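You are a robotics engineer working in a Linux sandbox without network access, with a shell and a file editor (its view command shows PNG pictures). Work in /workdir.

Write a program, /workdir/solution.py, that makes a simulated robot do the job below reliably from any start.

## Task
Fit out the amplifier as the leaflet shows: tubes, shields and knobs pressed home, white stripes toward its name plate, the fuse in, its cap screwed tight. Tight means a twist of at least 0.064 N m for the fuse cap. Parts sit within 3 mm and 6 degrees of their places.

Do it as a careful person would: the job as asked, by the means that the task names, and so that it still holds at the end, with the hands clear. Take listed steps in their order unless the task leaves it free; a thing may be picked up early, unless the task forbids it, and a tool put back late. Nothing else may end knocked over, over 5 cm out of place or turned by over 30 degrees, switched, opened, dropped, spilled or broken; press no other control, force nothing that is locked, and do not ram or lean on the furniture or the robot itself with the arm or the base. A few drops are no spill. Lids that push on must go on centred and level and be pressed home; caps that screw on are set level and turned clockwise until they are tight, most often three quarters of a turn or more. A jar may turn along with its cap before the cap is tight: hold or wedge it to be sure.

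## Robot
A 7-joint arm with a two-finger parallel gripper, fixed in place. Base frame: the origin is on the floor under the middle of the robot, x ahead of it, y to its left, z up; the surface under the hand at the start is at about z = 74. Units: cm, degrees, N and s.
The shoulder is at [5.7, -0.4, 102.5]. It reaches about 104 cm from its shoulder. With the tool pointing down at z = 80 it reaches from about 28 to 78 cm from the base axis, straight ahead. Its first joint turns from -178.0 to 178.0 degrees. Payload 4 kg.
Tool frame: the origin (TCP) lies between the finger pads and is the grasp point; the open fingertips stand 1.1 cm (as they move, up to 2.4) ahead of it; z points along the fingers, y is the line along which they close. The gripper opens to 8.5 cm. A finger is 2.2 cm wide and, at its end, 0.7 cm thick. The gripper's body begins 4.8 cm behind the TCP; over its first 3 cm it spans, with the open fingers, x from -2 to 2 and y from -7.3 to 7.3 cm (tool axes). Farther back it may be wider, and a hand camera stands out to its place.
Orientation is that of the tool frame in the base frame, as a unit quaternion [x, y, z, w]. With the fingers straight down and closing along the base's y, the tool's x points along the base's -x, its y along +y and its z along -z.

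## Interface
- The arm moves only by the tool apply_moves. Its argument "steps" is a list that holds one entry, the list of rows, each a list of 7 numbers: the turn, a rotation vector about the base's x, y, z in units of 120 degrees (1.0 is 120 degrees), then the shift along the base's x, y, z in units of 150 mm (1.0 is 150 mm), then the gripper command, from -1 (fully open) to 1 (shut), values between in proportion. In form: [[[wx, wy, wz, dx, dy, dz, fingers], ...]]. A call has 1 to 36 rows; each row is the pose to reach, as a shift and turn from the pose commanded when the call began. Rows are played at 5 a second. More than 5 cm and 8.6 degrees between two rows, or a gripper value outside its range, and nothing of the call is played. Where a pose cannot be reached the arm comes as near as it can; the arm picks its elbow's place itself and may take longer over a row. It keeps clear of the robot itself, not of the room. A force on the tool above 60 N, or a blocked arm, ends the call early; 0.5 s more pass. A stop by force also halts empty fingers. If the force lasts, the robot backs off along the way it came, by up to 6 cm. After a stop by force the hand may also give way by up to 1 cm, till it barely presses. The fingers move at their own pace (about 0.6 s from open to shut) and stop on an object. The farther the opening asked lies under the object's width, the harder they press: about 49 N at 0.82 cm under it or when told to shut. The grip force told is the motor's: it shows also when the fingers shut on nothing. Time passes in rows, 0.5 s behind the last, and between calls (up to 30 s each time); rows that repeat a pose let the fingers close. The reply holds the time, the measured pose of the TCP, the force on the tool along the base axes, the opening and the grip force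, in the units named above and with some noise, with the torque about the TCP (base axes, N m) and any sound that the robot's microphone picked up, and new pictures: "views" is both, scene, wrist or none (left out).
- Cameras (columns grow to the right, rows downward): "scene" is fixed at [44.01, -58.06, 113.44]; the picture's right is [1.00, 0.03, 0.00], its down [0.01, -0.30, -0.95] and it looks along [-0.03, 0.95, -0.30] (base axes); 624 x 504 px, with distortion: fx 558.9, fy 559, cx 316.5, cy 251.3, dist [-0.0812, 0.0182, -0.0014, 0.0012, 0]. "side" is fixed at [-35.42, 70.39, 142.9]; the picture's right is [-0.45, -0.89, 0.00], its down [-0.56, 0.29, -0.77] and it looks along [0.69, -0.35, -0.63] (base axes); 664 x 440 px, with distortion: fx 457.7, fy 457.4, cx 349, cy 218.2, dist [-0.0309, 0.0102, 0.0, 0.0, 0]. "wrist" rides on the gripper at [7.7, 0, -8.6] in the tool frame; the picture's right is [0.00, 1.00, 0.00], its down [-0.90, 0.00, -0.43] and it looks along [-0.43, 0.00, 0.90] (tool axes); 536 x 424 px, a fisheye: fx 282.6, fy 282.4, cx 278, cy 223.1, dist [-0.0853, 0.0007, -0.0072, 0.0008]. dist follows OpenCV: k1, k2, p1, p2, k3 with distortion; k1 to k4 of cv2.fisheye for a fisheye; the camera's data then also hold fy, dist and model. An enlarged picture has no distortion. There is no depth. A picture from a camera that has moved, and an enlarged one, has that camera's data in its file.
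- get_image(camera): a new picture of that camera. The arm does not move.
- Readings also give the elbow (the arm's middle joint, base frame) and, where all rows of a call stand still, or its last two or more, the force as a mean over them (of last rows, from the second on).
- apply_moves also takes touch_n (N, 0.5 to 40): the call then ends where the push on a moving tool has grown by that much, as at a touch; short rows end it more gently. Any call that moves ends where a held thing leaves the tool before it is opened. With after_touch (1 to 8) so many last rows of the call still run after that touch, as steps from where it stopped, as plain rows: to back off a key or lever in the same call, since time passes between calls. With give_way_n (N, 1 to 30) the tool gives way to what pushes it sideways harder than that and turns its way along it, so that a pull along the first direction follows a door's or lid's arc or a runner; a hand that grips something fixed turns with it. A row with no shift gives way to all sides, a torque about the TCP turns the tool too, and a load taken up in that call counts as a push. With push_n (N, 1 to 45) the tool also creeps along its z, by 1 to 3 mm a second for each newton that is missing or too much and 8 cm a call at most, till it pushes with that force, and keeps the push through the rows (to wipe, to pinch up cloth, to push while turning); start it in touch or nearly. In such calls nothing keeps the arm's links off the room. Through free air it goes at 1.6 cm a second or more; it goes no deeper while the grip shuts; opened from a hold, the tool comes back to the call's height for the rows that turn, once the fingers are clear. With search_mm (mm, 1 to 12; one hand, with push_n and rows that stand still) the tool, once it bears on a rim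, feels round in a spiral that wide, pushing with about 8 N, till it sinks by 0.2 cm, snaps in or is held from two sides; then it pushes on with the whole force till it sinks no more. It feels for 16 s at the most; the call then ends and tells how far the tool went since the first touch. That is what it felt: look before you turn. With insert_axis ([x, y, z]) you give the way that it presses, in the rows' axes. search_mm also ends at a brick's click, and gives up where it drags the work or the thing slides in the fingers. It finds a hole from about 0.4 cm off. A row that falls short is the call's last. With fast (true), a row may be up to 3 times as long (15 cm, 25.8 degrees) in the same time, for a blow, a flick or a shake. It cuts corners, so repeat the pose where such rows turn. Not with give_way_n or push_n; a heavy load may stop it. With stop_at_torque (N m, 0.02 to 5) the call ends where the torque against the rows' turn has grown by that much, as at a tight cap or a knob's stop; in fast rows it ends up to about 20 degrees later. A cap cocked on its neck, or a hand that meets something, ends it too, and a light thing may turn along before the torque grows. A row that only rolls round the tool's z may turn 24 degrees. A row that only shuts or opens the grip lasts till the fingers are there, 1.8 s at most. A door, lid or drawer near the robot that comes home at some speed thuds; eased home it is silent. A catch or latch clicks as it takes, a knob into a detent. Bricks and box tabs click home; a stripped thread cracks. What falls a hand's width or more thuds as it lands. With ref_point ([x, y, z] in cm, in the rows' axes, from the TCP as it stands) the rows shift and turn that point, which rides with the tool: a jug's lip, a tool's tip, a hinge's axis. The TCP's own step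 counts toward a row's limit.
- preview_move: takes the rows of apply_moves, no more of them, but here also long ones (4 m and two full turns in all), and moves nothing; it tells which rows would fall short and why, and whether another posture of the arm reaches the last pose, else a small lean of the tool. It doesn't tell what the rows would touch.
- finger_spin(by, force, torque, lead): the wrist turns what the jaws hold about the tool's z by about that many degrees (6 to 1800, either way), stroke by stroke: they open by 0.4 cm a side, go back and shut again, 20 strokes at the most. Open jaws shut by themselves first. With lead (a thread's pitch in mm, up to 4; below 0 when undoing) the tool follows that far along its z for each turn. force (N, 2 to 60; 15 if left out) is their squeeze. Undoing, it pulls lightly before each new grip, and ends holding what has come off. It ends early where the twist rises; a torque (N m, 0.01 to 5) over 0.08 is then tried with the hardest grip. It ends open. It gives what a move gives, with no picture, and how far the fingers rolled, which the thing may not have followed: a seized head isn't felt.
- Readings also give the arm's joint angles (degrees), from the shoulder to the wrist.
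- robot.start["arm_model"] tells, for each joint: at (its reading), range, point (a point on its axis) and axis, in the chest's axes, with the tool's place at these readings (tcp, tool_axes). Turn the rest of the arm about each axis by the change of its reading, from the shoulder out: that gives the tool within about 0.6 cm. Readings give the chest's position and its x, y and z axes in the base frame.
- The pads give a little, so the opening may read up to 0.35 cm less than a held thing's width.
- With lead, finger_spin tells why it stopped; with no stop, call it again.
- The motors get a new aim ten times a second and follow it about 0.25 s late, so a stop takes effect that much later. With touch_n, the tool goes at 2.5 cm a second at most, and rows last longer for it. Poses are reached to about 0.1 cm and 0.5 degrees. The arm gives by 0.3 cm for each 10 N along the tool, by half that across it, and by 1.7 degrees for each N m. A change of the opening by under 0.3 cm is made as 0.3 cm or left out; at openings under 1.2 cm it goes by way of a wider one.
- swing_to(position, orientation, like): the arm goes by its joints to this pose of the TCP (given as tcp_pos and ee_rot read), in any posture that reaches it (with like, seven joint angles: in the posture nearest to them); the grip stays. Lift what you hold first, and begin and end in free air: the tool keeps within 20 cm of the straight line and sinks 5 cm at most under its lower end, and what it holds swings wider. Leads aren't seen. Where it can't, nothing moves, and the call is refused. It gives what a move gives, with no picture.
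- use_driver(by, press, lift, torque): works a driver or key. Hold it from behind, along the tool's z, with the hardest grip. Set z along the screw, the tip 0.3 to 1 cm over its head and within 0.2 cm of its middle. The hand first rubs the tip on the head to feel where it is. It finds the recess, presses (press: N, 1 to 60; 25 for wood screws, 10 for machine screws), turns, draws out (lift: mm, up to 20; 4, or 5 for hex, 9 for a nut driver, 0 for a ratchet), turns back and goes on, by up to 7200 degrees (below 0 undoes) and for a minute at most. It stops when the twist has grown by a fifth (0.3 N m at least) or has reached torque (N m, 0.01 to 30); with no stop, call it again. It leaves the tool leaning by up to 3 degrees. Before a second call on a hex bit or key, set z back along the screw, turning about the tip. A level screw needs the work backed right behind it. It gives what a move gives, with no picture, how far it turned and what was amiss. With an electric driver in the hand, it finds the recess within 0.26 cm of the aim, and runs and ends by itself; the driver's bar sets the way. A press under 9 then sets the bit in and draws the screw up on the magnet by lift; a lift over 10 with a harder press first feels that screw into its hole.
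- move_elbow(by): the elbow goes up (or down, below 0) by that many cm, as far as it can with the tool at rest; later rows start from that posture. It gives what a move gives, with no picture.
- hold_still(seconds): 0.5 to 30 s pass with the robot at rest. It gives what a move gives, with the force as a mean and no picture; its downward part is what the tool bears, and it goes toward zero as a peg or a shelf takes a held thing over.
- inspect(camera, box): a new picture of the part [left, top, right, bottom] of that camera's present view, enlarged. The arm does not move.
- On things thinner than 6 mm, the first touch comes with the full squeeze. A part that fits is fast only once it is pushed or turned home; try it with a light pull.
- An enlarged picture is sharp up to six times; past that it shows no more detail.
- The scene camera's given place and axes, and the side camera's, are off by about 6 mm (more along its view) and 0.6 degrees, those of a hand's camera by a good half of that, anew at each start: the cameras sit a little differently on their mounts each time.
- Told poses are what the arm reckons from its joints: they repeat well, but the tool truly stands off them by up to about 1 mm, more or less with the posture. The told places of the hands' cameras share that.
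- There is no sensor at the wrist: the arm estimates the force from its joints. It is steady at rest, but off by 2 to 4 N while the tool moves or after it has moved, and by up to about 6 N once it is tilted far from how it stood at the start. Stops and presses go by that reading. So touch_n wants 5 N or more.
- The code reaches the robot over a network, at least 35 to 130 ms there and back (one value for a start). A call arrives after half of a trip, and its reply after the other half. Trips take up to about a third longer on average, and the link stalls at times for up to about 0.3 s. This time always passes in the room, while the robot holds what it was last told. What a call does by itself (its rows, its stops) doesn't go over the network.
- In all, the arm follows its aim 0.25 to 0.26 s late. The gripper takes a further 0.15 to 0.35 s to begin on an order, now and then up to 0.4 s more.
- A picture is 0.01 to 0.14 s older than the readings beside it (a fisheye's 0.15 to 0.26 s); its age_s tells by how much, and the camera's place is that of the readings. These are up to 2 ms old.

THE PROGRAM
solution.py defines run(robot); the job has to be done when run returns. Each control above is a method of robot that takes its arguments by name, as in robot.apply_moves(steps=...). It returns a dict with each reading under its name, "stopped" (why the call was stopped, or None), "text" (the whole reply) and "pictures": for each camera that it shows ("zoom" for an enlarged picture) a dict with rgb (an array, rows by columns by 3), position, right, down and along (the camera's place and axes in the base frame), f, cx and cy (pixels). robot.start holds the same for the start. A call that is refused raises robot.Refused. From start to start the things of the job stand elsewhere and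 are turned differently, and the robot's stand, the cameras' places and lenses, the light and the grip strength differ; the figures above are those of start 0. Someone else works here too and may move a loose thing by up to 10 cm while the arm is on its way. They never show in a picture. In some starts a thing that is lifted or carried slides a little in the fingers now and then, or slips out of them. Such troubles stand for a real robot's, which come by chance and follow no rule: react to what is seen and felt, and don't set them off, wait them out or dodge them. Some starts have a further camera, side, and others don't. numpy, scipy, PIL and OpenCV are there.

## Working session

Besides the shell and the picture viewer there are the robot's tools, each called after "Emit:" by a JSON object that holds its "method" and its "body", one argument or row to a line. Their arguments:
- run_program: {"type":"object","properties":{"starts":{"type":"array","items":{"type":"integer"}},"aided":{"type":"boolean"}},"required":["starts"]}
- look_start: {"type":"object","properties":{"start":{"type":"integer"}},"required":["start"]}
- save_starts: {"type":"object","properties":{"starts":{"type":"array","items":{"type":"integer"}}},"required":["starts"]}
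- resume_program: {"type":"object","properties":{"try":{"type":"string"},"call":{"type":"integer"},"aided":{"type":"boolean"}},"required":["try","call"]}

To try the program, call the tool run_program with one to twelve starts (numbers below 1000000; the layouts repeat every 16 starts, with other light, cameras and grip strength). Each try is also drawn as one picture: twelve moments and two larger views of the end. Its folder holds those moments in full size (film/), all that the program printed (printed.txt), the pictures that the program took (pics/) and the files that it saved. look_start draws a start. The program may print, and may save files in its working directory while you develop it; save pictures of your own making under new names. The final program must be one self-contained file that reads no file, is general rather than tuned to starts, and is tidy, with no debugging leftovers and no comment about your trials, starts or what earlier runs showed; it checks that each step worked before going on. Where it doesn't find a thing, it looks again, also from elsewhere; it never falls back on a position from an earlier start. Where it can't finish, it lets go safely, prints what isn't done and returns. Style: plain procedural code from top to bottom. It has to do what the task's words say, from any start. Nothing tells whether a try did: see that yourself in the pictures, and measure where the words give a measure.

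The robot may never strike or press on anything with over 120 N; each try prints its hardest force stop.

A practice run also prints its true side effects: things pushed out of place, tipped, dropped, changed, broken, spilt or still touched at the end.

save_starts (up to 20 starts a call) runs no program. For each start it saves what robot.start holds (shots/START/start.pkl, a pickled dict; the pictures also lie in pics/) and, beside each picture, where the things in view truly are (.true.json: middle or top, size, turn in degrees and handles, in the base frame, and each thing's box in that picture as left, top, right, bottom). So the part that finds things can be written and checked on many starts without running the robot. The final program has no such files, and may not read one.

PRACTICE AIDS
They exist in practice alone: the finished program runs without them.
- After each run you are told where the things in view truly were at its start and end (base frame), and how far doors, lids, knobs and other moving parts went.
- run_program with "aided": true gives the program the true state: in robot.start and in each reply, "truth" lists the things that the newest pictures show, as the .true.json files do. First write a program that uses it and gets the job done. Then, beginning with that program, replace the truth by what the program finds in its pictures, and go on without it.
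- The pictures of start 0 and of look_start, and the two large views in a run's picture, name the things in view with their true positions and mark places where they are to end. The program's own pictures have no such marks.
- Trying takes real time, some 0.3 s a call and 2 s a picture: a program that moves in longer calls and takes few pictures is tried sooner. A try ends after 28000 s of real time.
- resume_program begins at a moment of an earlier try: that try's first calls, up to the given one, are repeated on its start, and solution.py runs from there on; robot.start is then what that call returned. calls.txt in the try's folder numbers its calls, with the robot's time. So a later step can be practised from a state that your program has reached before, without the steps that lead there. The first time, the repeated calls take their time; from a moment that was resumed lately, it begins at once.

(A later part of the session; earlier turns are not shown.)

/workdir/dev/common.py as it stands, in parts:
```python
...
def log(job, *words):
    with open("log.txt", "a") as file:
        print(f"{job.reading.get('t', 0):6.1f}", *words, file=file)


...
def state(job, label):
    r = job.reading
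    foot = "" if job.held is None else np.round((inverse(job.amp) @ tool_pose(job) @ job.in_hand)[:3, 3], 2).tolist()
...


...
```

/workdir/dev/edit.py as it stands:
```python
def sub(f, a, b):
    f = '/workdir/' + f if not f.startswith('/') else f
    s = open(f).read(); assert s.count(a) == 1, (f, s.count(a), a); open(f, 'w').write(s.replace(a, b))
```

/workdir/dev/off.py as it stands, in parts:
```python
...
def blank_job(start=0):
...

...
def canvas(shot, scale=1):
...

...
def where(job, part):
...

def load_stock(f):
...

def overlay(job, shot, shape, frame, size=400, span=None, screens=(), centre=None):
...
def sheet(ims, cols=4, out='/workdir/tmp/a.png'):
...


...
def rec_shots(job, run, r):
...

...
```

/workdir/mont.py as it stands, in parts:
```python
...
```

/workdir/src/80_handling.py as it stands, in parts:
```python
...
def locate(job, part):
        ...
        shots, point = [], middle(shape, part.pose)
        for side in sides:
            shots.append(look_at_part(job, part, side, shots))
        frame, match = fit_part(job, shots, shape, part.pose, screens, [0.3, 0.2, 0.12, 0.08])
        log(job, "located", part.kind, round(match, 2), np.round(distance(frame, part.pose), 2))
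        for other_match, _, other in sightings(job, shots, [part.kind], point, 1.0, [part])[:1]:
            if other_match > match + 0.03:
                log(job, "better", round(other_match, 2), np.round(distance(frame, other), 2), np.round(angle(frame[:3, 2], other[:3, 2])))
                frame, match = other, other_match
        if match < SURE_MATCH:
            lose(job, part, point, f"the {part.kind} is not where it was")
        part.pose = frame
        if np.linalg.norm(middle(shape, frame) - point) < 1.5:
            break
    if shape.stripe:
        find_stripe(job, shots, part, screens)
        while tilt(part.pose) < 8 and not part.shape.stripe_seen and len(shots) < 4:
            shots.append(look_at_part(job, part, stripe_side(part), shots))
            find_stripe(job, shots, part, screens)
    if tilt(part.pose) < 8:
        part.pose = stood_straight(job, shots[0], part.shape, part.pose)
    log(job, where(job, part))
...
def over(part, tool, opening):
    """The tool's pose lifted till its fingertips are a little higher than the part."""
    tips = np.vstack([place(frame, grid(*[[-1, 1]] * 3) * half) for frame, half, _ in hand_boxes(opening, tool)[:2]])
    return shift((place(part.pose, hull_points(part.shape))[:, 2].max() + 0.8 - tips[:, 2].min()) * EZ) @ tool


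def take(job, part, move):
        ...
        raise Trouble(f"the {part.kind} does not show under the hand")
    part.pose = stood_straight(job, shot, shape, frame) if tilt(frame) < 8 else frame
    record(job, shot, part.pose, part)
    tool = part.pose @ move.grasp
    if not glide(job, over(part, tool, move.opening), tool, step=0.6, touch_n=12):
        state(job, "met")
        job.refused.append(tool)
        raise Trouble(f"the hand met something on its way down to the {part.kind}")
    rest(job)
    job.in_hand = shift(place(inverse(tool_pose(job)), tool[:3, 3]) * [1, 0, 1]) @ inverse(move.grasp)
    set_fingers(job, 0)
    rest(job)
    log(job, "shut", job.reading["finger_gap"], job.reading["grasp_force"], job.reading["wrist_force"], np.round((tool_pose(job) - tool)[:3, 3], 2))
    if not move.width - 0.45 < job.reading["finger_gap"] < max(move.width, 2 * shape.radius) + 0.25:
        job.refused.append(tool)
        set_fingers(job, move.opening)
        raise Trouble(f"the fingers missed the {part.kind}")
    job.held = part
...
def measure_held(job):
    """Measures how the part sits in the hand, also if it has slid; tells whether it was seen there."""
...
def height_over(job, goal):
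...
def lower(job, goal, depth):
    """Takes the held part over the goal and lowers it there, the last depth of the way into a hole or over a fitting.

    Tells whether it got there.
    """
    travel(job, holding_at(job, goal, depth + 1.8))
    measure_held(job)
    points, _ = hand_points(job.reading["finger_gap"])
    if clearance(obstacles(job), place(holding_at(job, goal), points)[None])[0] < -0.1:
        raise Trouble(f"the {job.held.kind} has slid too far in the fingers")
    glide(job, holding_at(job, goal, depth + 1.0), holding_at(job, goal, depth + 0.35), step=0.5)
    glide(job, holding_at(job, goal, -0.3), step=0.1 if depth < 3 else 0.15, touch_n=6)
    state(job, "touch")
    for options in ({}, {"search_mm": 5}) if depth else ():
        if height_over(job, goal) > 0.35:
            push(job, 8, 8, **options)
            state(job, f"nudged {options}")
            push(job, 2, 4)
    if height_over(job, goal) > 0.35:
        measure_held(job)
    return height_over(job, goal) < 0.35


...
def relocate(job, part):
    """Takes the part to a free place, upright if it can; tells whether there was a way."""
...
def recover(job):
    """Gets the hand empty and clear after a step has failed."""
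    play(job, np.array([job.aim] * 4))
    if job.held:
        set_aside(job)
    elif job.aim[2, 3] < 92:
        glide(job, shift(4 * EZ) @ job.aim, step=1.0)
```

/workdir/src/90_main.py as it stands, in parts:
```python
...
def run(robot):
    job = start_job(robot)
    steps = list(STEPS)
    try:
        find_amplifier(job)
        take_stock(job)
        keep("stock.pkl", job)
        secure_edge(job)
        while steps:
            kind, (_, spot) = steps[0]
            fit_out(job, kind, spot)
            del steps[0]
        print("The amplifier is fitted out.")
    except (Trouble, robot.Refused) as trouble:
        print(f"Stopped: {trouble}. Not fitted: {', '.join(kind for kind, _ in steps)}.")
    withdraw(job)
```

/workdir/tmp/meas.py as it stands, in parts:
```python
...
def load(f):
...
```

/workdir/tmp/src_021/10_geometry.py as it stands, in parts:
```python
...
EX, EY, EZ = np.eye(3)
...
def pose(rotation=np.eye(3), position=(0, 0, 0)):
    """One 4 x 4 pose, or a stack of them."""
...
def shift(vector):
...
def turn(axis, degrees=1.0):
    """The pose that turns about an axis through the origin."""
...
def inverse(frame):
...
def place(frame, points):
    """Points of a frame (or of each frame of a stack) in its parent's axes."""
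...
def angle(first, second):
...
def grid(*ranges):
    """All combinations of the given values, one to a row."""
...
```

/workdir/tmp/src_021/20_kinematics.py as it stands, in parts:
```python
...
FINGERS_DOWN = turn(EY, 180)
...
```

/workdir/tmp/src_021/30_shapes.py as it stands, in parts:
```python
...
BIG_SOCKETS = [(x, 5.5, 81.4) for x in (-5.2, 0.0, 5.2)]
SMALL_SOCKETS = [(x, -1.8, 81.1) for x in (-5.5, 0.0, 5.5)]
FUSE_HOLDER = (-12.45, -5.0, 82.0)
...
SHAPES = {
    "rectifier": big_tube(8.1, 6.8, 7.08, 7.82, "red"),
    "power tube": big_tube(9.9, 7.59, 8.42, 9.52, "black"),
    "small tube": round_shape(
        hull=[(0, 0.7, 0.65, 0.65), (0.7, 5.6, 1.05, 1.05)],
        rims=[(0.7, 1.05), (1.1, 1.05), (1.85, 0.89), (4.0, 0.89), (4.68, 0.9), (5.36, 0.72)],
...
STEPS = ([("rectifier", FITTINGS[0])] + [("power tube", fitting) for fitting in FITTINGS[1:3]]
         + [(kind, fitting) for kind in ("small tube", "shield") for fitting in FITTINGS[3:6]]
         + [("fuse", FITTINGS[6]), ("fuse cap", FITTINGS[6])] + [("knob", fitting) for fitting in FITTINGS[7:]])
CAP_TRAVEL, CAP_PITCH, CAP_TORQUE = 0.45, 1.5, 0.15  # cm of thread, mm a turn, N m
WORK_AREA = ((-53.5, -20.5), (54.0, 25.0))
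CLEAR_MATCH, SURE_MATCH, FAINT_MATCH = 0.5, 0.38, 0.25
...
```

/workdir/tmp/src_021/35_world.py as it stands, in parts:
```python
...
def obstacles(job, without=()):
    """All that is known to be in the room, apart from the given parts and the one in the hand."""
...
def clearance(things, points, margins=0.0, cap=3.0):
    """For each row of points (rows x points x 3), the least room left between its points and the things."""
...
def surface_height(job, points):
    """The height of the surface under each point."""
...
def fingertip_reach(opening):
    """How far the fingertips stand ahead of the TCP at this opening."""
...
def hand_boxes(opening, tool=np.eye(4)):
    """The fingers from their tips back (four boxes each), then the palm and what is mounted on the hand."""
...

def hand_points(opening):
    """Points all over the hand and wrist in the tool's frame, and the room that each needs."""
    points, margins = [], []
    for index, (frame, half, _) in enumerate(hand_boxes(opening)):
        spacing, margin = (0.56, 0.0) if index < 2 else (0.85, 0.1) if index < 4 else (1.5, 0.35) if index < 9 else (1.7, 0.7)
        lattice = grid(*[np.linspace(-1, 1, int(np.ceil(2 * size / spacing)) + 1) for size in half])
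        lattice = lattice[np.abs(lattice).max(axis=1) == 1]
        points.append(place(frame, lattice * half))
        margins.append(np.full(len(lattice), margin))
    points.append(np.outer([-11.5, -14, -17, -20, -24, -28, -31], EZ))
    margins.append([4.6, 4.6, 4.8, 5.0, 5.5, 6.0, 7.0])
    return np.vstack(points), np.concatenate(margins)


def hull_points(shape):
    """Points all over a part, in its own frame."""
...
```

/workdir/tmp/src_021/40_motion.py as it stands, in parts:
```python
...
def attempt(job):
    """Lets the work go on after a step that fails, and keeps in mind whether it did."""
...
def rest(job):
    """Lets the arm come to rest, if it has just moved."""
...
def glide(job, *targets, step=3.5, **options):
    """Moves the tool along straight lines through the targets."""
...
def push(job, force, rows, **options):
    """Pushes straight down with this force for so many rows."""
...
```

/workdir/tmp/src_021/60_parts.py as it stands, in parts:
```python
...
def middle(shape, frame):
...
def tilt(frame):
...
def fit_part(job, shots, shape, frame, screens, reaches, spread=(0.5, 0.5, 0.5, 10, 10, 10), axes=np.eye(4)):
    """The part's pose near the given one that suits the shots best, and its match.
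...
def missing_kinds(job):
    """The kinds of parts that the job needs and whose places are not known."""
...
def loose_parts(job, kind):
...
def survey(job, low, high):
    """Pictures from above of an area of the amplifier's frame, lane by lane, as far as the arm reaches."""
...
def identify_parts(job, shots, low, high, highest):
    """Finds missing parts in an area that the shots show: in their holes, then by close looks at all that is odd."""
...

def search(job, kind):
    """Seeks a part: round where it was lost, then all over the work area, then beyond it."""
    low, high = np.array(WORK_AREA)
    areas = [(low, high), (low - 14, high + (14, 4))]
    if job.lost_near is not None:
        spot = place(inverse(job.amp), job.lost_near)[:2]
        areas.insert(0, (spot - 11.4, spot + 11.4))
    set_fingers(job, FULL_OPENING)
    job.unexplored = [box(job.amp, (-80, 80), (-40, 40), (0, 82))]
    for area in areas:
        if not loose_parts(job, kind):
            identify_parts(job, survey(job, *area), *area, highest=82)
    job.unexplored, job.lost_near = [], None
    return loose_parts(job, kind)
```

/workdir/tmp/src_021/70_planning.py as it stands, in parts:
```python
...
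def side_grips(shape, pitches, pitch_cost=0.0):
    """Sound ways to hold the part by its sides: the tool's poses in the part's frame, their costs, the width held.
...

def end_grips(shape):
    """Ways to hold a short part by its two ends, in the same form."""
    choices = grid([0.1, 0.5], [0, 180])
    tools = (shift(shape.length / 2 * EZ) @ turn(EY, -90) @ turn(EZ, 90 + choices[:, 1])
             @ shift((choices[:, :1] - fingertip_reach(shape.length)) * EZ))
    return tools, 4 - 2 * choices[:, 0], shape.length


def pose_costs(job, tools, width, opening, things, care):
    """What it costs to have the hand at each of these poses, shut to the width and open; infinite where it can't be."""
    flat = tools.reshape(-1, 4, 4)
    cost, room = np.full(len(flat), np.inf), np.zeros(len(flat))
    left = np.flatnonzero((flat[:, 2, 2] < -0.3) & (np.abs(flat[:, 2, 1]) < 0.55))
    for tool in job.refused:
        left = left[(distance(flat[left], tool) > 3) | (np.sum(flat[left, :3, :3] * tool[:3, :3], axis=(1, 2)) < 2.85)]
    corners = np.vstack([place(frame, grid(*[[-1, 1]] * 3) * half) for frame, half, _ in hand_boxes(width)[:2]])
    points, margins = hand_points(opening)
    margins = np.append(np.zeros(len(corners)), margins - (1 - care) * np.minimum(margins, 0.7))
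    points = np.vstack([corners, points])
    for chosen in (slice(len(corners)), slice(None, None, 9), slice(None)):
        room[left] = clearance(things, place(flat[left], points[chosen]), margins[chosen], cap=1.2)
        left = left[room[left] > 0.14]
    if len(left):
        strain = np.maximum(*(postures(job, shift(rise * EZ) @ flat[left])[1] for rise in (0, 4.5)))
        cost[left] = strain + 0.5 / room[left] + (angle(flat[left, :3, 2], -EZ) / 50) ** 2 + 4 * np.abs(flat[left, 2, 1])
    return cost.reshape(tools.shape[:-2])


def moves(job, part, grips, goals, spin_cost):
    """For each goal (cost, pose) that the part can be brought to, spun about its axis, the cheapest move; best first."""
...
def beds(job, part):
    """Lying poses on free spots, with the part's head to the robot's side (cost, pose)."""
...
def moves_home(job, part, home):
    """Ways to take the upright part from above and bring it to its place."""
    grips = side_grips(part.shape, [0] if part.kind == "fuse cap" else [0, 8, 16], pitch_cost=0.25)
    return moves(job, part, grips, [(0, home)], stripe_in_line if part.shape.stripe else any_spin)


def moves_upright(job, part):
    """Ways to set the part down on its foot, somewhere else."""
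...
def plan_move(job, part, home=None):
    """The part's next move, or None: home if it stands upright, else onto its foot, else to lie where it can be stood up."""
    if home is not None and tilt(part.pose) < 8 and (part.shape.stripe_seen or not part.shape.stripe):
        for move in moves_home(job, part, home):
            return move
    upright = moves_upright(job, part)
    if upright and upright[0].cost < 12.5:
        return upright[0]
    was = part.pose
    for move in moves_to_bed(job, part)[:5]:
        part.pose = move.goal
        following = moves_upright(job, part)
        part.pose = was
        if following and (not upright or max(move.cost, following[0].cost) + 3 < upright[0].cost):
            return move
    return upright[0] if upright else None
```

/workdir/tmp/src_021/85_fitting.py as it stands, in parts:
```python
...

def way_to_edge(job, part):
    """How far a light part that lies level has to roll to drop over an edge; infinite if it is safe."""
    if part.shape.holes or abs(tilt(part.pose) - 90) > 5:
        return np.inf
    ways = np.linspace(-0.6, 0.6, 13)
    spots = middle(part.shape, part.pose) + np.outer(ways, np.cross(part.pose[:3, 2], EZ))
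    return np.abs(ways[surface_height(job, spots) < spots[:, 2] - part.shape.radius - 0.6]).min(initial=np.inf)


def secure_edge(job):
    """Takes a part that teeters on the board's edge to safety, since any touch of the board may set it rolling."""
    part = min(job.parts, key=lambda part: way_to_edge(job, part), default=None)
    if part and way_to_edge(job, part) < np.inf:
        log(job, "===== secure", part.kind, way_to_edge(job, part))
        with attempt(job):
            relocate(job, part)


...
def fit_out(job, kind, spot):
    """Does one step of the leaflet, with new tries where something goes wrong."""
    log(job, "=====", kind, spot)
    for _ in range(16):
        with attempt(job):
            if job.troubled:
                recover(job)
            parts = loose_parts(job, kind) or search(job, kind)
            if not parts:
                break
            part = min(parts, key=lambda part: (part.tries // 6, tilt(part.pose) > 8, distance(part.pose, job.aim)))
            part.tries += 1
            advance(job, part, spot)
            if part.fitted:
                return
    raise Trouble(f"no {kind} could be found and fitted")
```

```bash
cd /workdir && cat > tmp/s1.py <<'EOF'
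exec(open('/workdir/dev/off.py').read())
run='/workdir/runs/021_start23'
R=pickle.load(open(run+'/records.pkl','rb'))
job=blank_job(23)
ims=[]
for r in R:
    if r['kind']=='shield' and 1000<r['t']<1100 and r['count']==2:
        job.amp, job.camera_error=r['amp'], r['camera_error']
        shots=rec_shots(job,run,r)
        sh=SHAPES['shield']
        f=r['frame']; g=f@shift(6.4*EZ)@turn(EX,180)
        g,m2=fit_part(job,shots,sh,g,[],[0.2,0.12,0.08])
        f,m1=fit_part(job,shots,sh,f,[],[0.2,0.12,0.08])
        print(r['t'],round(m1,2),round(m2,2))
        for s in shots:
            ims.append(cv2.resize(canvas(s),(400,400))); ims.append(overlay(job,s,sh,f))
sheet(ims,4)
EOF
python3 tmp/s1.py
```

```text
1008.2 0.8 0.67
1050.1 0.62 0.78
1091.8 0.73 0.57
```

View /workdir/tmp/a.png

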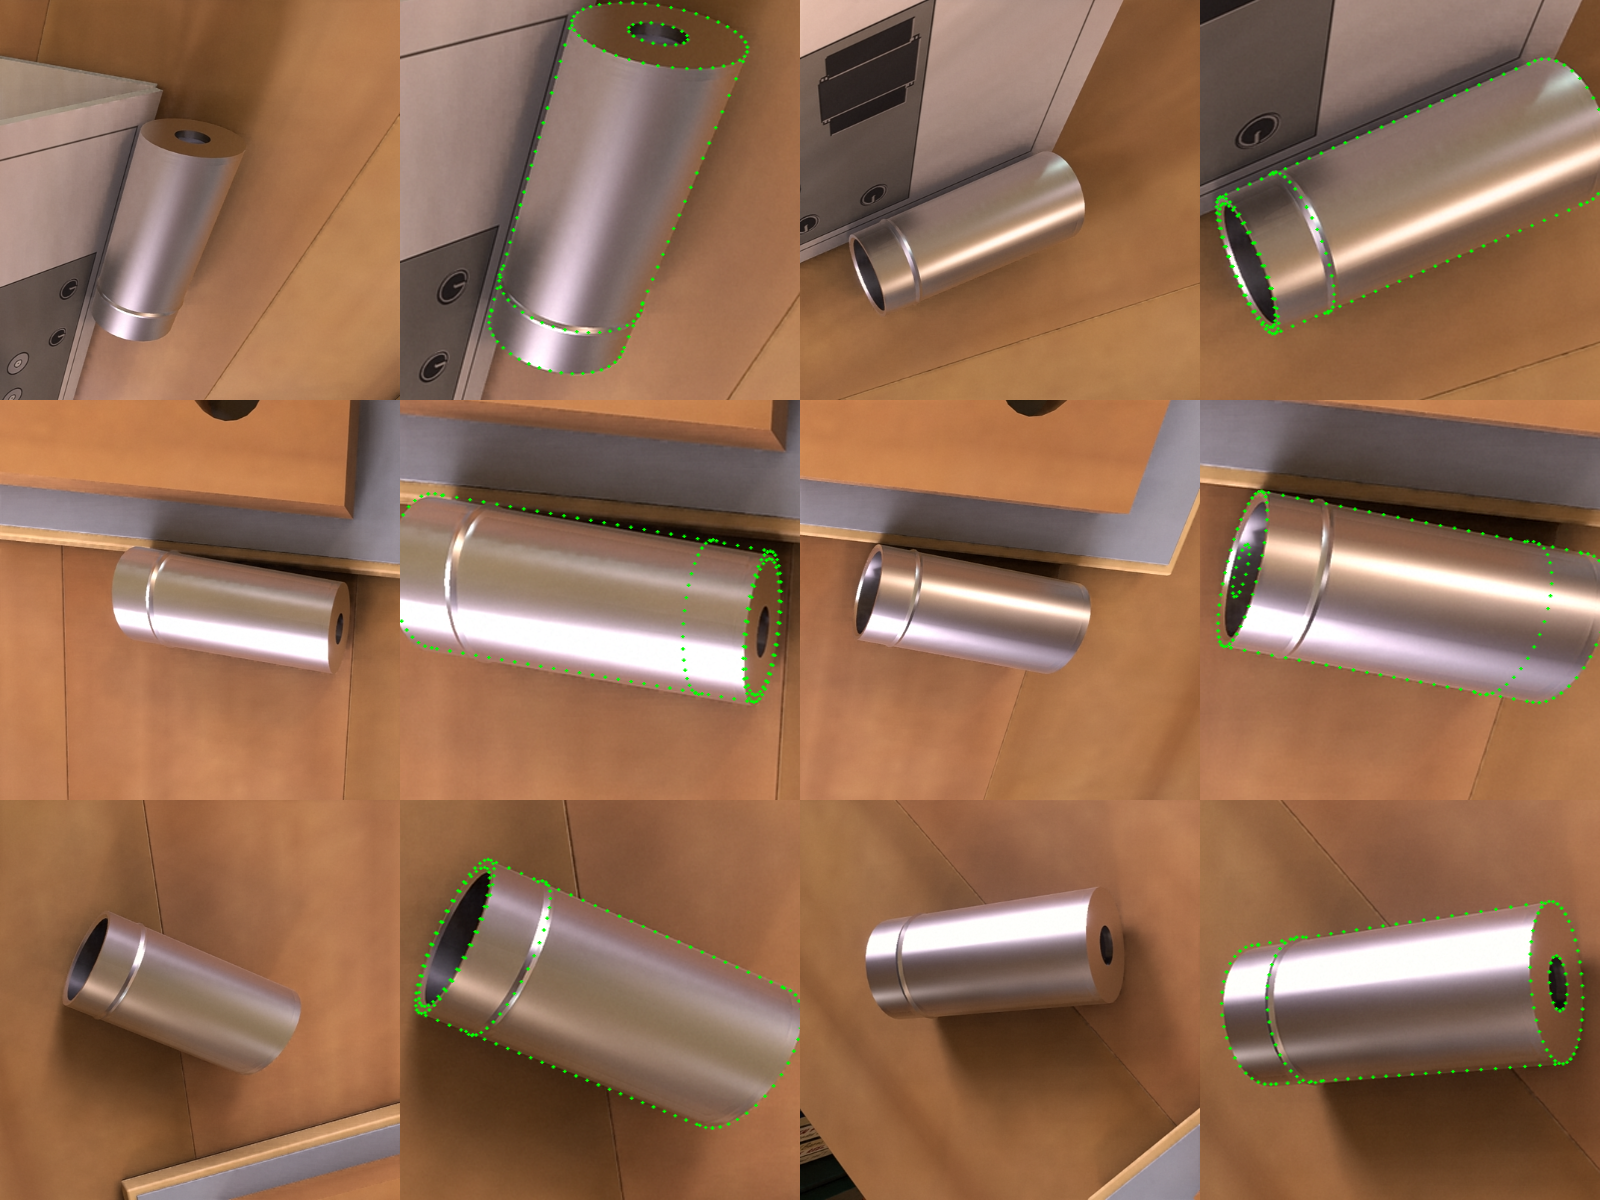

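```bash
cd /workdir && ls runs/021_start23 | head -30; awk '$2>185 && $2<200 || NR<3' runs/021_start23/calls.txt | cut -c1-300; sed -n 1,5p runs/021_start23/calls.txt | cut -c1-200; grep -n " 19[0-9]\.[0-9]" runs/021_start23/calls.txt | cut -c1-250
```

```text
calls.txt
film
film.png
log.txt
pics
printed.txt
records.pkl
solution.py
state_0197.2.pkl
state_0267.8.pkl
state_0331.3.pkl
state_0389.3.pkl
state_0451.1.pkl
state_0523.9.pkl
state_0569.4.pkl
state_0620.8.pkl
state_0673.1.pkl
state_0732.1.pkl
state_0773.1.pkl
state_0835.7.pkl
state_0888.5.pkl
state_0966.9.pkl
state_0997.2.pkl
state_1042.4.pkl
state_1083.0.pkl
state_1132.5.pkl
state_1202.6.pkl
state_1247.8.pkl
state_1296.0.pkl
state_1342.3.pkl
1 4.7 s swing_to
2 5.9 s hold_still
116 189.0 s swing_to
117 190.0 s apply_moves
118 191.3 s hold_still
119 191.4 s inspect
120 194.4 s apply_moves
121 195.8 s apply_moves
122 197.2 s apply_moves
123 198.8 s apply_moves
1 4.7 s swing_to
2 5.9 s hold_still
3 6.0 s inspect
4 10.0 s swing_to
5 11.2 s hold_still
117:117 190.0 s apply_moves
118:118 191.3 s hold_still
119:119 191.4 s inspect
120:120 194.4 s apply_moves
121:121 195.8 s apply_moves
122:122 197.2 s apply_moves
123:123 198.8 s apply_moves
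```

```bash
cd /workdir && cat > tmp/s2.py <<'EOF'
exec(open('/workdir/dev/off.py').read())
run='/workdir/runs/021_start23'
R=pickle.load(open(run+'/records.pkl','rb'))
job=load_stock(run+'/stock.pkl')
for p in job.parts: print(p.kind, where(job,p))
ims=[]
for r in R:
    if r['t']<200:
        job.amp, job.camera_error=r['amp'], r['camera_error']
        shots=rec_shots(job,run,r)
        print(r['t'], r['count'], np.round(inverse(job.amp)@r['tool'],2), r['gap'])
        for s in shots:
            ims.append(cv2.resize(canvas(s),(500,500)))
sheet(ims,3)
part=min(job.parts,key=lambda p: way_to_edge(job,p))
part.pose=R[0]['frame']
job.refused=[]
m=plan_move(job,part)
print(m.cost, angle(m.grasp[:3,2],-EZ), m.opening, np.round(inverse(job.amp)@part.pose@m.grasp,2))
tool=R[1]['frame']@m.grasp
print(np.round(inverse(job.amp)@over(part,tool,m.opening),2))
EOF
python3 tmp/s2.py; head -c 1500 runs/021_start23/printed.txt
```

```text
small tube foot [-24.54, -7.47, 75.91] tilt 0.7 az -43 spin 0.0
small tube foot [-24.51, 7.55, 75.89] tilt 0.5 az -56 spin 0.0
small tube foot [-24.54, 0.01, 75.91] tilt 0.5 az 7 spin -0.0
power tube foot [-31.48, 7.54, 75.59] tilt 0.2 az 119 spin 0.0
fuse foot [31.46, -7.52, 75.2] tilt 0.5 az -159 spin -0.0
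knob foot [32.06, 18.2, 74.1] tilt 0.6 az -164 spin 134.8
shield foot [20.99, -5.85, 76.73] tilt 90.1 az 68 spin -115.7
shield foot [9.3, -14.7, 76.76] tilt 90.1 az 16 spin -163.0
fuse cap foot [25.0, -17.52, 77.13] tilt 179.3 az -124 spin -45.2
knob foot [30.47, -12.97, 75.34] tilt 2.0 az 84 spin 134.8
rectifier foot [-37.27, 12.62, 75.63] tilt 89.8 az -114 spin -113.2
power tube foot [-48.89, -18.29, 75.57] tilt 89.0 az 102 spin 102.7
shield foot [9.05, 14.58, 76.71] tilt 90.4 az -13 spin -135.5
180.4 2 [[ -0.36   0.77   0.53   8.89]
 [  0.9    0.44  -0.04 -19.89]
 [ -0.26   0.46  -0.85  88.52]
 [  0.     0.     0.     1.  ]] 8.53
191.3 1 [[  0.72   0.22  -0.66  12.72]
 [  0.49  -0.84   0.25 -14.44]
 [ -0.5   -0.5   -0.71  82.58]
 [  0.     0.     0.     1.  ]] 3.96
10.246912759692067 54.99999999999999 3.98 [[  0.72   0.22  -0.66  12.72]
 [  0.49  -0.84   0.25 -14.47]
 [ -0.5   -0.5   -0.71  78.01]
 [  0.     0.     0.     1.  ]]
[[  0.71   0.23  -0.66  12.76]
 [  0.5   -0.83   0.24 -14.5 ]
 [ -0.5   -0.5   -0.71  82.52]
 [  0.     0.     0.     1.  ]]
Setback: the hand met something on its way down to the shield.
Setback: the shield is not where it was.
The amplifier is fitted out.
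```

View /workdir/tmp/a.png

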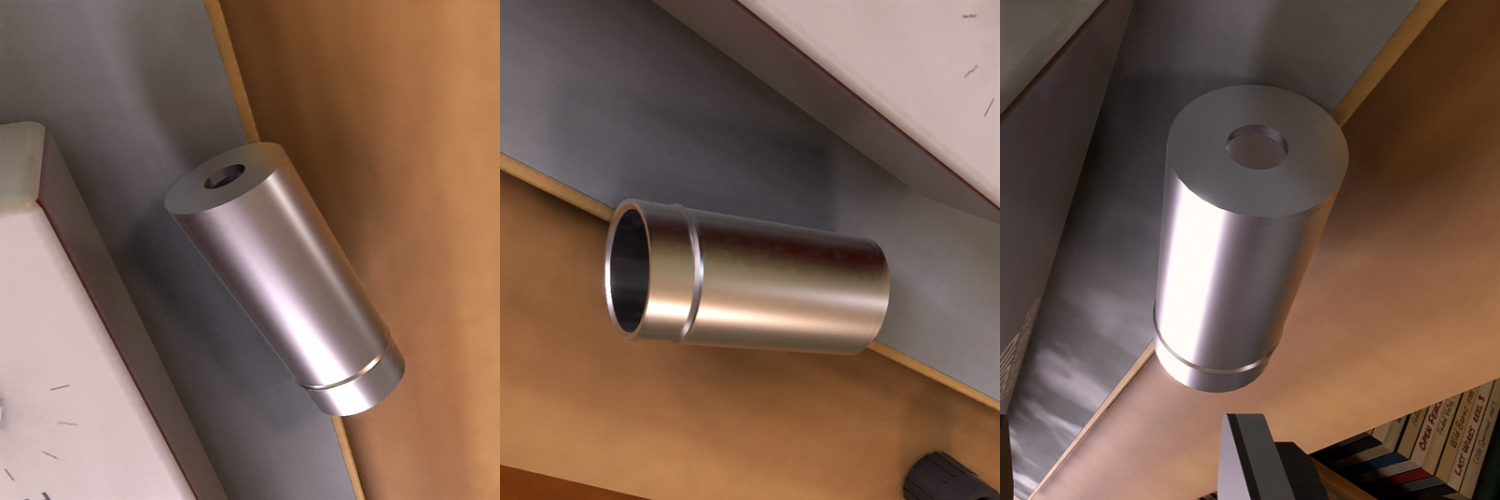

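```bash
cd /workdir && cat dev/slides.py; python3 dev/slides.py 021 | cut -c1-220 | head -60; python3 dev/slides.py 019 | cut -c1-220 | head -40
```

```text
"""python3 dev/slides.py 019 : true motion of held parts relative to the tool between in-hand pictures"""
exec(open('/workdir/dev/off.py').read())
for run in sorted(sum((glob.glob(f'/workdir/runs/{a}_*') for a in sys.argv[1:]),[])):
    last=None; rows=[]
    for r in pickle.load(open(run+'/records.pkl','rb')):
        if r['held'] and r['true']:
            c=place(inverse(r['tool']),r['true']['centre']); e=middle(SHAPES[r['kind']],inverse(r['tool'])@r['frame'])
            if last is not None:
                rows.append(c-last[0])
                if np.linalg.norm(c-last[0])>0.22 or np.linalg.norm(e-c)>0.25 or abs(tilt(r['frame'])-r['true']['tilt'])>3.5:
                    print(run[-12:],r['t'],r['kind'],'true move',c-last[0],'est move',e-last[1],'err',e-c,'tilt',round(tilt(r['frame'])),r['true']['tilt'],'yaw',round(bearing(r['frame'][:3,0])),r['true']['yaw'])
            elif np.linalg.norm(e-c)>0.22: print(run[-12:],r['t'],r['kind'],'first err',e-c,'tilt',round(tilt(r['frame'])),r['true']['tilt'])
            last=(c,e)
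        else: last=None
    print(run[-12:],len(rows),np.std(rows,axis=0))
/021_start17 21 [0.04 0.05 0.04]
/021_start19 615.6 power tube true move [0.04 0.11 0.27] est move [0.13 0.02 0.07] err [ 0.1  -0.02 -0.24] tilt 1 0 yaw -45 -45.0
/021_start19 646.5 power tube true move [ 0.03 -0.02  0.08] est move [ 0.02 -0.02 -0.03] err [ 0.05  0.05 -0.26] tilt 0 1 yaw -45 -45.0
/021_start19 1257.5 fuse cap true move [-0.07  0.12 -0.26] est move [-0.09  0.04 -0.09] err [-0.06 -0.02  0.22] tilt 90 90 yaw 20 -161.0
/021_start19 1554.5 knob first err [-0.13  0.1   0.15] tilt 0 0
/021_start19 25 [0.07 0.06 0.09]
/021_start21 20 [0.05 0.05 0.05]
/021_start23 724.9 shield true move [-0.11  0.24  0.05] est move [ 0.02  0.04 -0.01] err [ 0.05 -0.09 -0.07] tilt 90 90 yaw 42 -138.0
/021_start23 23 [0.09 0.09 0.04]
/021_start24 279.5 rectifier true move [0.24 0.11 0.  ] est move [-0.02 -0.02 -0.03] err [-0.09 -0.1  -0.12] tilt 1 1 yaw -71 -75.0
/021_start24 488.2 power tube first err [ 0.2  -0.04 -0.22] tilt 89 90
/021_start24 505.7 power tube true move [ 0.26  0.03 -0.02] est move [ 0.01 -0.01 -0.02] err [-0.05 -0.08 -0.22] tilt 0 1 yaw -79 -102.0
/021_start24 557.6 power tube true move [0.08 0.21 0.07] est move [-0.    0.06  0.01] err [-0.17  0.01  0.06] tilt 0 0 yaw -45 -45.0
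/021_start24 22 [0.1  0.09 0.05]
/021_start25 22 [0.05 0.04 0.04]
/021_start27 20 [0.04 0.04 0.05]
/021_start30 217.9 rectifier first err [ 0.09 -0.08 -0.23] tilt 90 90
/021_start30 228.3 rectifier true move [-0.08 -0.1  -0.04] est move [0.02 0.02 0.01] err [ 0.19  0.04 -0.18] tilt 0 0 yaw -111 151.0
/021_start30 1448.5 knob true move [-0.07 -0.03 -0.05] est move [-0.   -0.02 -0.04] err [-0.04 -0.02  0.07] tilt 0 6 yaw -159 -147.0
/021_start30 22 [0.06 0.07 0.04]
/019_start16 1338.9 knob true move [ 0.03 -0.02 -0.04] est move [ 0.  -0.   0.3] err [-0.16 -0.01  0.4 ] tilt 0 1 yaw -45 -47.0
/019_start16 21 [0.04 0.05 0.06]
/019_start18 915.9 shield true move [-0.16 -0.19  0.04] est move [-0.07 -0.03 -0.05] err [ 0.05  0.05 -0.09] tilt 0 0 yaw 0 -165.0
/019_start18 19 [0.07 0.1  0.06]
/019_start20 744.7 shield true move [ 0.01  0.03 -0.17] est move [-0.03 -0.02 -0.02] err [-0.13 -0.1   0.26] tilt 1 1 yaw -120 74.0
/019_start20 945.0 shield true move [-0.15 -0.06 -0.08] est move [ 0.05 -0.    0.04] err [ 0.26  0.03 -0.  ] tilt 0 0 yaw 86 -83.0
/019_start20 1167.9 fuse cap true move [-0.19 -0.07  0.55] est move [-0.16  0.02  0.75] err [-0.11  0.05  0.13] tilt 0 1 yaw 15 -179.0
/019_start20 19 [0.1  0.05 0.14]
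/019_start22 21 [0.04 0.04 0.03]
```

```bash
cd /workdir && awk '$1>1180 && $1<1235' runs/021_start19/log.txt | cut -c1-420; awk '$2>1195 && $2<1222' runs/021_start19/calls.txt; grep -h short runs/021*/log.txt runs/019*/log.txt | cut -c1-260
```

```text
1184.3 shut 0.6 44.8 [0.3, 1.7, 1.7] [-0.03  0.    0.02]
1186.8       truth: off [ 0.08 -0.07 -0.02] tilt 0 1 yaw -45 -45.0
1186.8 held 0.5 foot [ 0.   -0.02  0.  ] turn [ 0.1 -0.1 -0. ]
1195.5       truth: off [ 0.06 -0.02  0.02] tilt 0 1 yaw 45 45.0
1195.5 held 0.51 foot [-0.01 -0.    0.  ] turn [ 0.1 -0.3  0. ]
1202.5 touch [-12.5, -4.95, 80.21] F [1.0, 1.3, 6.0] T [-0.13, 0.25, 0.2] gap 0.6 stop: None []
1209.0 short 10.44 [  6.6 -16.9 105.2] chest axes: [[1.0, 0.0, 0.0], [0.0, 1.0, 0.0], [0.0, 0.0, 1.0]]
1216.2 check 0.64 [-0.07 -0.01 -0.02] 0.3 foot [-12.52, -5.01, 80.18] tilt 0.0 az 0 spin 0.0
1216.2 ===== fuse cap (-12.45, -5.0, 82.0)
1227.2 located fuse cap 0.68 0.07
1227.2 foot [14.53, -15.01, 76.24] tilt 88.4 az 104 spin 105.9
1227.2       truth: off [ 0.05 -0.05 -0.01] tilt 88 88 yaw 61 -37.0
1227.2 move: pitch 90 cost 5.8 open 1.1 to [26.2 -2.3 76.4] tilt 90
695 1195.5 s hold_still
696 1195.6 s inspect
697 1197.0 s apply_moves
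698 1202.5 s apply_moves
699 1204.1 s apply_moves
700 1205.0 s apply_moves
701 1207.0 s apply_moves
702 1209.0 s apply_moves
703 1215.1 s swing_to
704 1216.2 s hold_still
705 1216.3 s inspect
706 1217.6 s apply_moves
707 1220.3 s swing_to
 644.6 short 0.38 [ 0.4 -0.8  0.3] chest axes: [[1.0, 0.0, 0.0], [0.0, 1.0, 0.0], [0.0, 0.0, 1.0]]
1209.0 short 10.44 [  6.6 -16.9 105.2] chest axes: [[1.0, 0.0, 0.0], [0.0, 1.0, 0.0], [0.0, 0.0, 1.0]]
 240.8 short 0.33 [-0.2 -0.2  0. ] chest axes: [[1.0, 0.0, 0.0], [0.0, 1.0, 0.0002], [0.0, -0.0002, 1.0]]
 241.6 short 0.38 [0.2 0.2 0.1] chest axes: [[1.0, 0.0, 0.0], [0.0, 1.0, 0.0], [0.0, 0.0, 1.0]]
 457.7 short 2.77 [-1.3 -1.3  3.1] chest axes: [[1.0, -0.0001, -0.0008], [0.0001, 1.0, 0.0002], [0.0008, -0.0002, 1.0]]
 459.8 short 2.65 [-1.2 -2.6  3.1] stopped in row 1: the arm was blocked (hand on something outside); the commanded pose is now the measured one
```

```bash
cd /workdir && cat > tmp/e1.py <<'EOF'
exec(open('dev/edit.py').read())
# approach in the plane of the fingers
sub('src/80_handling.py', '''    """The tool's pose lifted till its fingertips are a little higher than the part."""
    tips = np.vstack([place(frame, grid(*[[-1, 1]] * 3) * half) for frame, half, _ in hand_boxes(opening, tool)[:2]])
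    return shift((place(part.pose, hull_points(part.shape))[:, 2].max() + 0.8 - tips[:, 2].min()) * EZ) @ tool
''', '''    """The tool's pose lifted, in the plane of its pads, till the fingertips are a little higher than the part."""
    rise = place(part.pose, hull_points(part.shape))[:, 2].max() + 0.8 - place(tool, fingertips(opening))[:, 2].min()
    way = EZ - tool[2, 1] * tool[:3, 1]
    return shift(rise * way / way[2]) @ tool
''')
sub('src/35_world.py', '''def hand_points(opening):''', '''def fingertips(opening):
    """The corners of the fingers' ends in the tool's frame."""
    return np.vstack([place(frame, grid(*[[-1, 1]] * 3) * half) for frame, half, _ in hand_boxes(opening)[:2]])


def hand_points(opening):''')
sub('src/70_planning.py', '''    corners = np.vstack([place(frame, grid(*[[-1, 1]] * 3) * half) for frame, half, _ in hand_boxes(width)[:2]])
    points, margins = hand_points(opening)
''', '''    corners, (points, margins) = fingertips(width), hand_points(opening)
''')
# end-for-end test
sub('src/80_handling.py', '''                frame, match = other, other_match
        if match < SURE_MATCH:''', '''                frame, match = other, other_match
        if part.kind == "shield":
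            flipped = frame @ shift(shape.length * EZ) @ turn(EX, 180)
            frame, match = max((fit_part(job, shots, shape, way, screens, [0.2, 0.12, 0.08]) for way in (frame, flipped)),
                               key=lambda fit: fit[1])
        if match < SURE_MATCH:''')
# seated tolerance
sub('src/80_handling.py', '''        if height_over(job, goal) > 0.35:
            push(job, 8, 8, **options)''', '''        if height_over(job, goal) > DOWN:
            push(job, 8, 8, **options)''')
sub('src/80_handling.py', '''    if height_over(job, goal) > 0.35:
        measure_held(job)
    return height_over(job, goal) < 0.35''', '''    if height_over(job, goal) > DOWN:
        measure_held(job)
    return height_over(job, goal) < DOWN''')
sub('src/30_shapes.py', '''WORK_AREA = ''', '''DOWN = 0.48  # a part that stands higher than this over its seat is stuck on a rim
WORK_AREA = ''')
# edge parts
sub('src/85_fitting.py', '''def way_to_edge(job, part):
    """How far a light part that lies level has to roll to drop over an edge; infinite if it is safe."""
    if part.shape.holes or abs(tilt(part.pose) - 90) > 5:
        return np.inf
    ways = np.linspace(-0.6, 0.6, 13)
    spots = middle(part.shape, part.pose) + np.outer(ways, np.cross(part.pose[:3, 2], EZ))
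    return np.abs(ways[surface_height(job, spots) < spots[:, 2] - part.shape.radius - 0.6]).min(initial=np.inf)


def secure_edge(job):
    """Takes a part that teeters on the board's edge to safety, since any touch of the board may set it rolling."""
    part = min(job.parts, key=lambda part: way_to_edge(job, part), default=None)
    if part and way_to_edge(job, part) < np.inf:
        log(job, "===== secure", part.kind, way_to_edge(job, part))
        with attempt(job):
            relocate(job, part)
''', '''def teeters(job, part):
    """Whether a light part lies where a slight roll would take it over an edge."""
    if part.shape.holes or abs(tilt(part.pose) - 90) > 5:
        return False
    spots = middle(part.shape, part.pose) + np.outer([-0.6, 0.6], np.cross(part.pose[:3, 2], EZ))
    return np.any(surface_height(job, spots) < spots[:, 2] - part.shape.radius - 0.6)


def secure_edges(job):
    """Takes parts that teeter on the board's edges to safety, since any touch of the board may set them rolling.

    Those nearest to the table's front edge go first.
    """
    for _ in range(3):
        parts = [part for part in job.parts if teeters(job, part)]
        if parts:
            log(job, "===== secure", [part.kind for part in parts])
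            with attempt(job):
                tidy_up(job)
                relocate(job, min(parts, key=lambda part: place(inverse(job.amp), middle(part.shape, part.pose))[1]))
''')
sub('src/90_main.py', 'secure_edge(job)', 'secure_edges(job)')
sub('src/85_fitting.py', '''            if job.troubled:
                recover(job)
            parts = loose_parts(job, kind) or search(job, kind)
            if not parts:
                break
''', '''            tidy_up(job)
            if not loose_parts(job, kind):
                search(job)
            parts = loose_parts(job, kind)
            if not parts:
                break
''')
sub('src/80_handling.py', '''        glide(job, shift(4 * EZ) @ job.aim, step=1.0)
''', '''        glide(job, shift(4 * EZ) @ job.aim, step=1.0)


def tidy_up(job):
    """After a setback: frees the hand, and seeks a part that has gone astray, since it may lie in the way."""
    if job.troubled:
        recover(job)
    if job.lost_near is not None:
        search(job)
''')
sub('src/60_parts.py', '''def search(job, kind):
    """Seeks a part: round where it was lost, then all over the work area, then beyond it."""''', '''def search(job):
    """Seeks the missing parts: round where one was lost, then all over the work area, then beyond it."""''')
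sub('src/60_parts.py', '''        if not loose_parts(job, kind):
            identify_parts(job, survey(job, *area), *area, highest=82)
    job.unexplored, job.lost_near = [], None
    return loose_parts(job, kind)
''', '''        if missing_kinds(job):
            identify_parts(job, survey(job, *area), *area, highest=82)
    job.unexplored, job.lost_near = [], None
''')
# pinch grips
sub('src/70_planning.py', '''def end_grips(shape):''', '''def pinch_grips(shape, pitches):
    """Ways to pinch a thin part that lies flat with the corners of the fingertips, in the same form."""
    choices = grid(pitches, shape.length - np.array([0.3, 0.5]), [0, 180])
    tools = (shift(choices[:, 1:2] * EZ - 0.5 * shape.radius * EX) @ turn(EY, choices[:, 0]) @ shift(1.1 * EX)
             @ FINGERS_DOWN @ turn(EZ, choices[:, 2]) @ shift(-fingertip_reach(shape.width) * EZ))
    return tools, choices[:, 1], shape.width


def lies_thin(part):
    return part.shape.radius < 0.5 and tilt(part.pose) > 60


def end_grips(shape):''')
sub('src/70_planning.py', '''    """Ways to take the upright part from above and bring it to its place."""
    grips = side_grips(part.shape, [0] if part.kind == "fuse cap" else [0, 8, 16], pitch_cost=0.25)
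''', '''    """Ways to take the part, from above if it stands upright, and bring it to its place."""
    if lies_thin(part):
        grips = pinch_grips(part.shape, [35, 40, 45])
    else:
        grips = side_grips(part.shape, [0] if part.kind == "fuse cap" else [0, 8, 16], pitch_cost=0.25)
''')
sub('src/70_planning.py', '''    upright = moves_upright(job, part)
    if upright and''', '''    if lies_thin(part):
        found = [] if home is None else moves_home(job, part, home)
        return next(iter(found or moves(job, part, pinch_grips(part.shape, [88]), beds(job, part), any_spin)), None)
    upright = moves_upright(job, part)
    if upright and''')
sub('src/80_handling.py', '''    rest(job)
    job.in_hand = shift(''', '''    if lies_thin(part):
        glide(job, shift(-0.5 * EZ) @ tool, step=0.07, touch_n=6)
        state(job, "felt down")
    rest(job)
    job.in_hand = shift(''')
EOF
python3 tmp/e1.py && ./build.sh dev/common.py
cat > tmp/p1.py <<'EOF'
exec(open('/workdir/dev/off.py').read())
rng=np.random.default_rng(0)
for run in ['021_start17','021_start23','021_start24']:
  f=sorted(glob.glob(f'/workdir/runs/{run}/state_*.pkl'))
  for kind,spot in (('fuse',FUSE_HOLDER),('small tube',SMALL_SOCKETS[0]),('power tube',BIG_SOCKETS[2])):
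    for g in f:
        job=load_stock(g)
        order=[k for k,_ in STEPS]; n=sum(p.fitted for p in job.parts)
        if order[n]==kind: break
    job.refused=[]
    part=[p for p in job.parts if p.kind==kind and not p.fitted][0]
    home=job.amp@shift([spot[0],spot[1],part.shape.seat])
    for trial in range(5):
        while True:
            xy=rng.uniform((-34,-18),(34,13)); az=rng.uniform(0,360)
            c=place(job.amp,[*xy,0]); c[2]=surface_height(job,c[None])[0]+part.shape.radius
            fr=shift(c)@turn(EZ,az)@turn(EY,90)@shift(-part.shape.length/2*EZ)
            if clearance(obstacles(job,[part]),place(fr,hull_points(part.shape))[None])[0]>-0.02: break
        part.pose=fr; t=time.time(); seq=[]
        for k in range(4):
            m=plan_move(job,part,home)
            if m is None: seq.append(None); break
            seq.append((round(angle(m.grasp[:3,2],-EZ)),round(m.cost,1),np.round((inverse(job.amp)@m.goal)[:3,3]).tolist(),round(tilt(m.goal))))
            part.pose=m.goal
            if tilt(m.goal)<8: break
        print(run,kind,np.round(xy),round(az),seq,round(time.time()-t,1))
EOF
python3 tmp/p1.py
```

```text
Still running in the background as job /tmp/bash_jobs.1000/a2703feb9f56 (pid 7393).
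```

```bash
cat /tmp/bash_jobs.1000/a2703feb9f56/stdout /tmp/bash_jobs.1000/a2703feb9f56/stderr; top -bn1 | head -12
```

```text
top - 01:45:12 up  8:44,  0 users,  load average: 1.00, 0.94, 0.58
Tasks: 84 total, 2 running, 82 sleep, 0 d-sleep, 0 stopped, 0 zombie
%Cpu(s): 46.9 us,  2.0 sy,  0.0 ni, 38.8 id,  0.0 wa,  0.0 hi,  0.0 si, 12.2 st 
MiB Mem :   3984.7 total,   3565.6 free,    445.0 used,    196.3 buff/cache     
MiB Swap:      0.0 total,      0.0 free,      0.0 used.   3539.7 avail Mem 

  PID USER      PR  NI    VIRT    RES    SHR S  %CPU  %MEM     TIME+ COMMAND
 7401 agent     20   0  536536 143056  53860 R  99.1   3.5  11:54.50 python3.13
    1 root      10 -10   65960  13604   9976 S   0.0   0.3   1:34.73 process_a+
    2 root      20   0       0      0      0 S   0.0   0.0   0:00.00 kthreadd
    3 root      20   0       0      0      0 S   0.0   0.0   0:00.00 pool_work+
    4 root       0 -20       0      0      0 I   0.0   0.0   0:00.00 kworker/R+
```

```bash
kill -- -$(cat /tmp/bash_jobs.1000/a2703feb9f56/pid); cd /workdir && sed -i 's/>-0.02: break/>-0.12: break/' tmp/p1.py && timeout 500 python3 -u tmp/p1.py
```

```text
021_start17 fuse [  9. -10.] 15 [(88, np.float64(10.7), [26.0, 1.0, 76.0], 90), (40, np.float64(9.1), [-12.0, -5.0, 80.0], 0)] 0.6
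021_start17 fuse [-33.   7.] 329 [(45, np.float64(8.9), [-12.0, -5.0, 80.0], 0)] 0.1
021_start17 fuse [7. 5.] 196 [None] 0.1
021_start17 fuse [30.  7.] 1 [(88, np.float64(10.3), [28.0, 1.0, 76.0], 90), (40, np.float64(9.1), [-12.0, -5.0, 80.0], 0)] 0.6
021_start17 fuse [ 24. -17.] 263 [(88, np.float64(11.4), [29.0, -0.0, 76.0], 90), (88, np.float64(10.2), [29.0, -0.0, 76.0], 90), (88, np.float64(10.2), [29.0, -0.0, 76.0], 90), (88, np.float64(10.2), [29.0, -0.0, 76.0], 90)] 1.7
021_start17 small tube [-26.   3.] 233 [(55, np.float64(15.8), [-25.0, 0.0, 76.0], 0)] 3.0
021_start17 small tube [ 8. -6.] 359 [(63, np.float64(17.2), [-25.0, 0.0, 76.0], 0)] 2.8
021_start17 small tube [33.  3.] 234 [(120, np.float64(13.6), [44.0, -6.0, 75.0], 90), (55, np.float64(14.7), [-25.0, 0.0, 76.0], 0)] 3.7
021_start17 small tube [13. -6.] 49 [(90, np.float64(5.9), [42.0, -4.0, 75.0], 90), (55, np.float64(14.6), [-25.0, 0.0, 76.0], 0)] 4.1
021_start17 small tube [15. -2.] 112 [(105, np.float64(6.8), [42.0, -4.0, 75.0], 90), (55, np.float64(14.6), [-25.0, 0.0, 76.0], 0)] 3.8
021_start17 power tube [ 6. -8.] 141 [(45, np.float64(9.1), [-32.0, -7.0, 76.0], 0)] 2.1
021_start17 power tube [-11. -13.] 162 [(55, np.float64(11.7), [-32.0, -7.0, 76.0], 0)] 1.6
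021_start17 power tube [ 5. -9.] 242 [(90, np.float64(5.0), [42.0, -4.0, 76.0], 90), (45, np.float64(9.1), [-32.0, -7.0, 76.0], 0)] 5.9
021_start17 power tube [-5.  1.] 358 [(135, np.float64(13.4), [48.0, -8.0, 76.0], 90), (45, np.float64(9.5), [-32.0, -7.0, 76.0], 0)] 3.8
021_start17 power tube [25. 12.] 345 [(90, np.float64(4.8), [42.0, -4.0, 76.0], 90), (45, np.float64(9.1), [-32.0, -7.0, 76.0], 0)] 5.4
021_start23 fuse [22. -3.] 84 [None] 0.1
021_start23 fuse [21. 11.] 96 [None] 0.1
021_start23 fuse [ 3. -4.] 335 [None] 0.1
021_start23 fuse [-31.   5.] 221 [None] 0.1
021_start23 fuse [-32.   4.] 6 [None] 0.1
021_start23 small tube [-30.   8.] 24 [(63, np.float64(10.4), [-24.0, -8.0, 76.0], 0)] 0.3
021_start23 small tube [-11.  -5.] 348 [None] 0.2
021_start23 small tube [  4. -10.] 87 [(90, np.float64(6.1), [-38.0, -7.0, 75.0], 90), (63, np.float64(10.0), [-24.0, -8.0, 76.0], 0)] 1.9
021_start23 small tube [ 26. -11.] 45 [(63, np.float64(10.2), [-24.0, -8.0, 76.0], 0)] 0.3
021_start23 small tube [-14.   0.] 199 [None] 0.2
021_start23 power tube [31. -7.] 199 [(45, np.float64(6.9), [-32.0, -8.0, 76.0], 0)] 2.4
021_start23 power tube [-33.  -7.] 28 [(63, np.float64(8.4), [-32.0, -8.0, 76.0], 0)] 1.4
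021_start23 power tube [-30.  -6.] 155 [(70, np.float64(12.1), [-32.0, -8.0, 76.0], 0)] 1.0
021_start23 power tube [-13. -10.] 311 [(55, np.float64(12.0), [-32.0, -8.0, 76.0], 0)] 0.8
021_start23 power tube [26. -2.] 124 [(90, np.float64(7.0), [41.0, -7.0, 76.0], 90), (55, np.float64(9.8), [-32.0, -8.0, 76.0], 0)] 4.1
021_start24 fuse [26.  7.] 240 [(45, np.float64(15.7), [-12.0, -5.0, 80.0], 0)] 0.1
021_start24 fuse [31. 11.] 269 [(88, np.float64(9.4), [27.0, 1.0, 76.0], 90), (45, np.float64(9.7), [-12.0, -5.0, 80.0], 0)] 0.5
021_start24 fuse [ 25. -10.] 51 [(45, np.float64(8.7), [-12.0, -5.0, 80.0], 0)] 0.1
021_start24 fuse [  5. -12.] 189 [None] 0.1
021_start24 fuse [  2. -15.] 353 [None] 0.1
021_start24 small tube [  5. -18.] 278 [(105, np.float64(6.7), [30.0, 2.0, 76.0], 90), (55, np.float64(16.2), [-24.0, 7.0, 76.0], 0)] 4.4
021_start24 small tube [33.  0.] 115 [(55, np.float64(14.6), [-24.0, 7.0, 76.0], 0)] 3.2
021_start24 small tube [5. 1.] 346 [None] 0.2
021_start24 small tube [-29.  -3.] 268 [(90, np.float64(9.0), [25.0, 3.0, 76.0], 90), (55, np.float64(14.5), [-24.0, 7.0, 76.0], 0)] 4.4
021_start24 small tube [ 15. -15.] 142 [None] 0.2
021_start24 power tube [25. -3.] 329 [(63, np.float64(10.3), [-31.0, -8.0, 76.0], 0)] 3.1
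021_start24 power tube [ 9. -3.] 59 [(70, np.float64(12.0), [-31.0, 7.0, 76.0], 0)] 0.5
021_start24 power tube [12. -8.] 256 [(90, np.float64(5.0), [25.0, 4.0, 77.0], 90), (45, np.float64(9.1), [-31.0, -8.0, 76.0], 0)] 14.3
021_start24 power tube [-28.  -0.] 71 [(90, np.float64(5.8), [25.0, 4.0, 77.0], 90), (45, np.float64(9.1), [-31.0, -8.0, 76.0], 0)] 7.7
021_start24 power tube [23. -6.] 117 [(70, np.float64(12.1), [-31.0, 7.0, 76.0], 0)] 1.2
```

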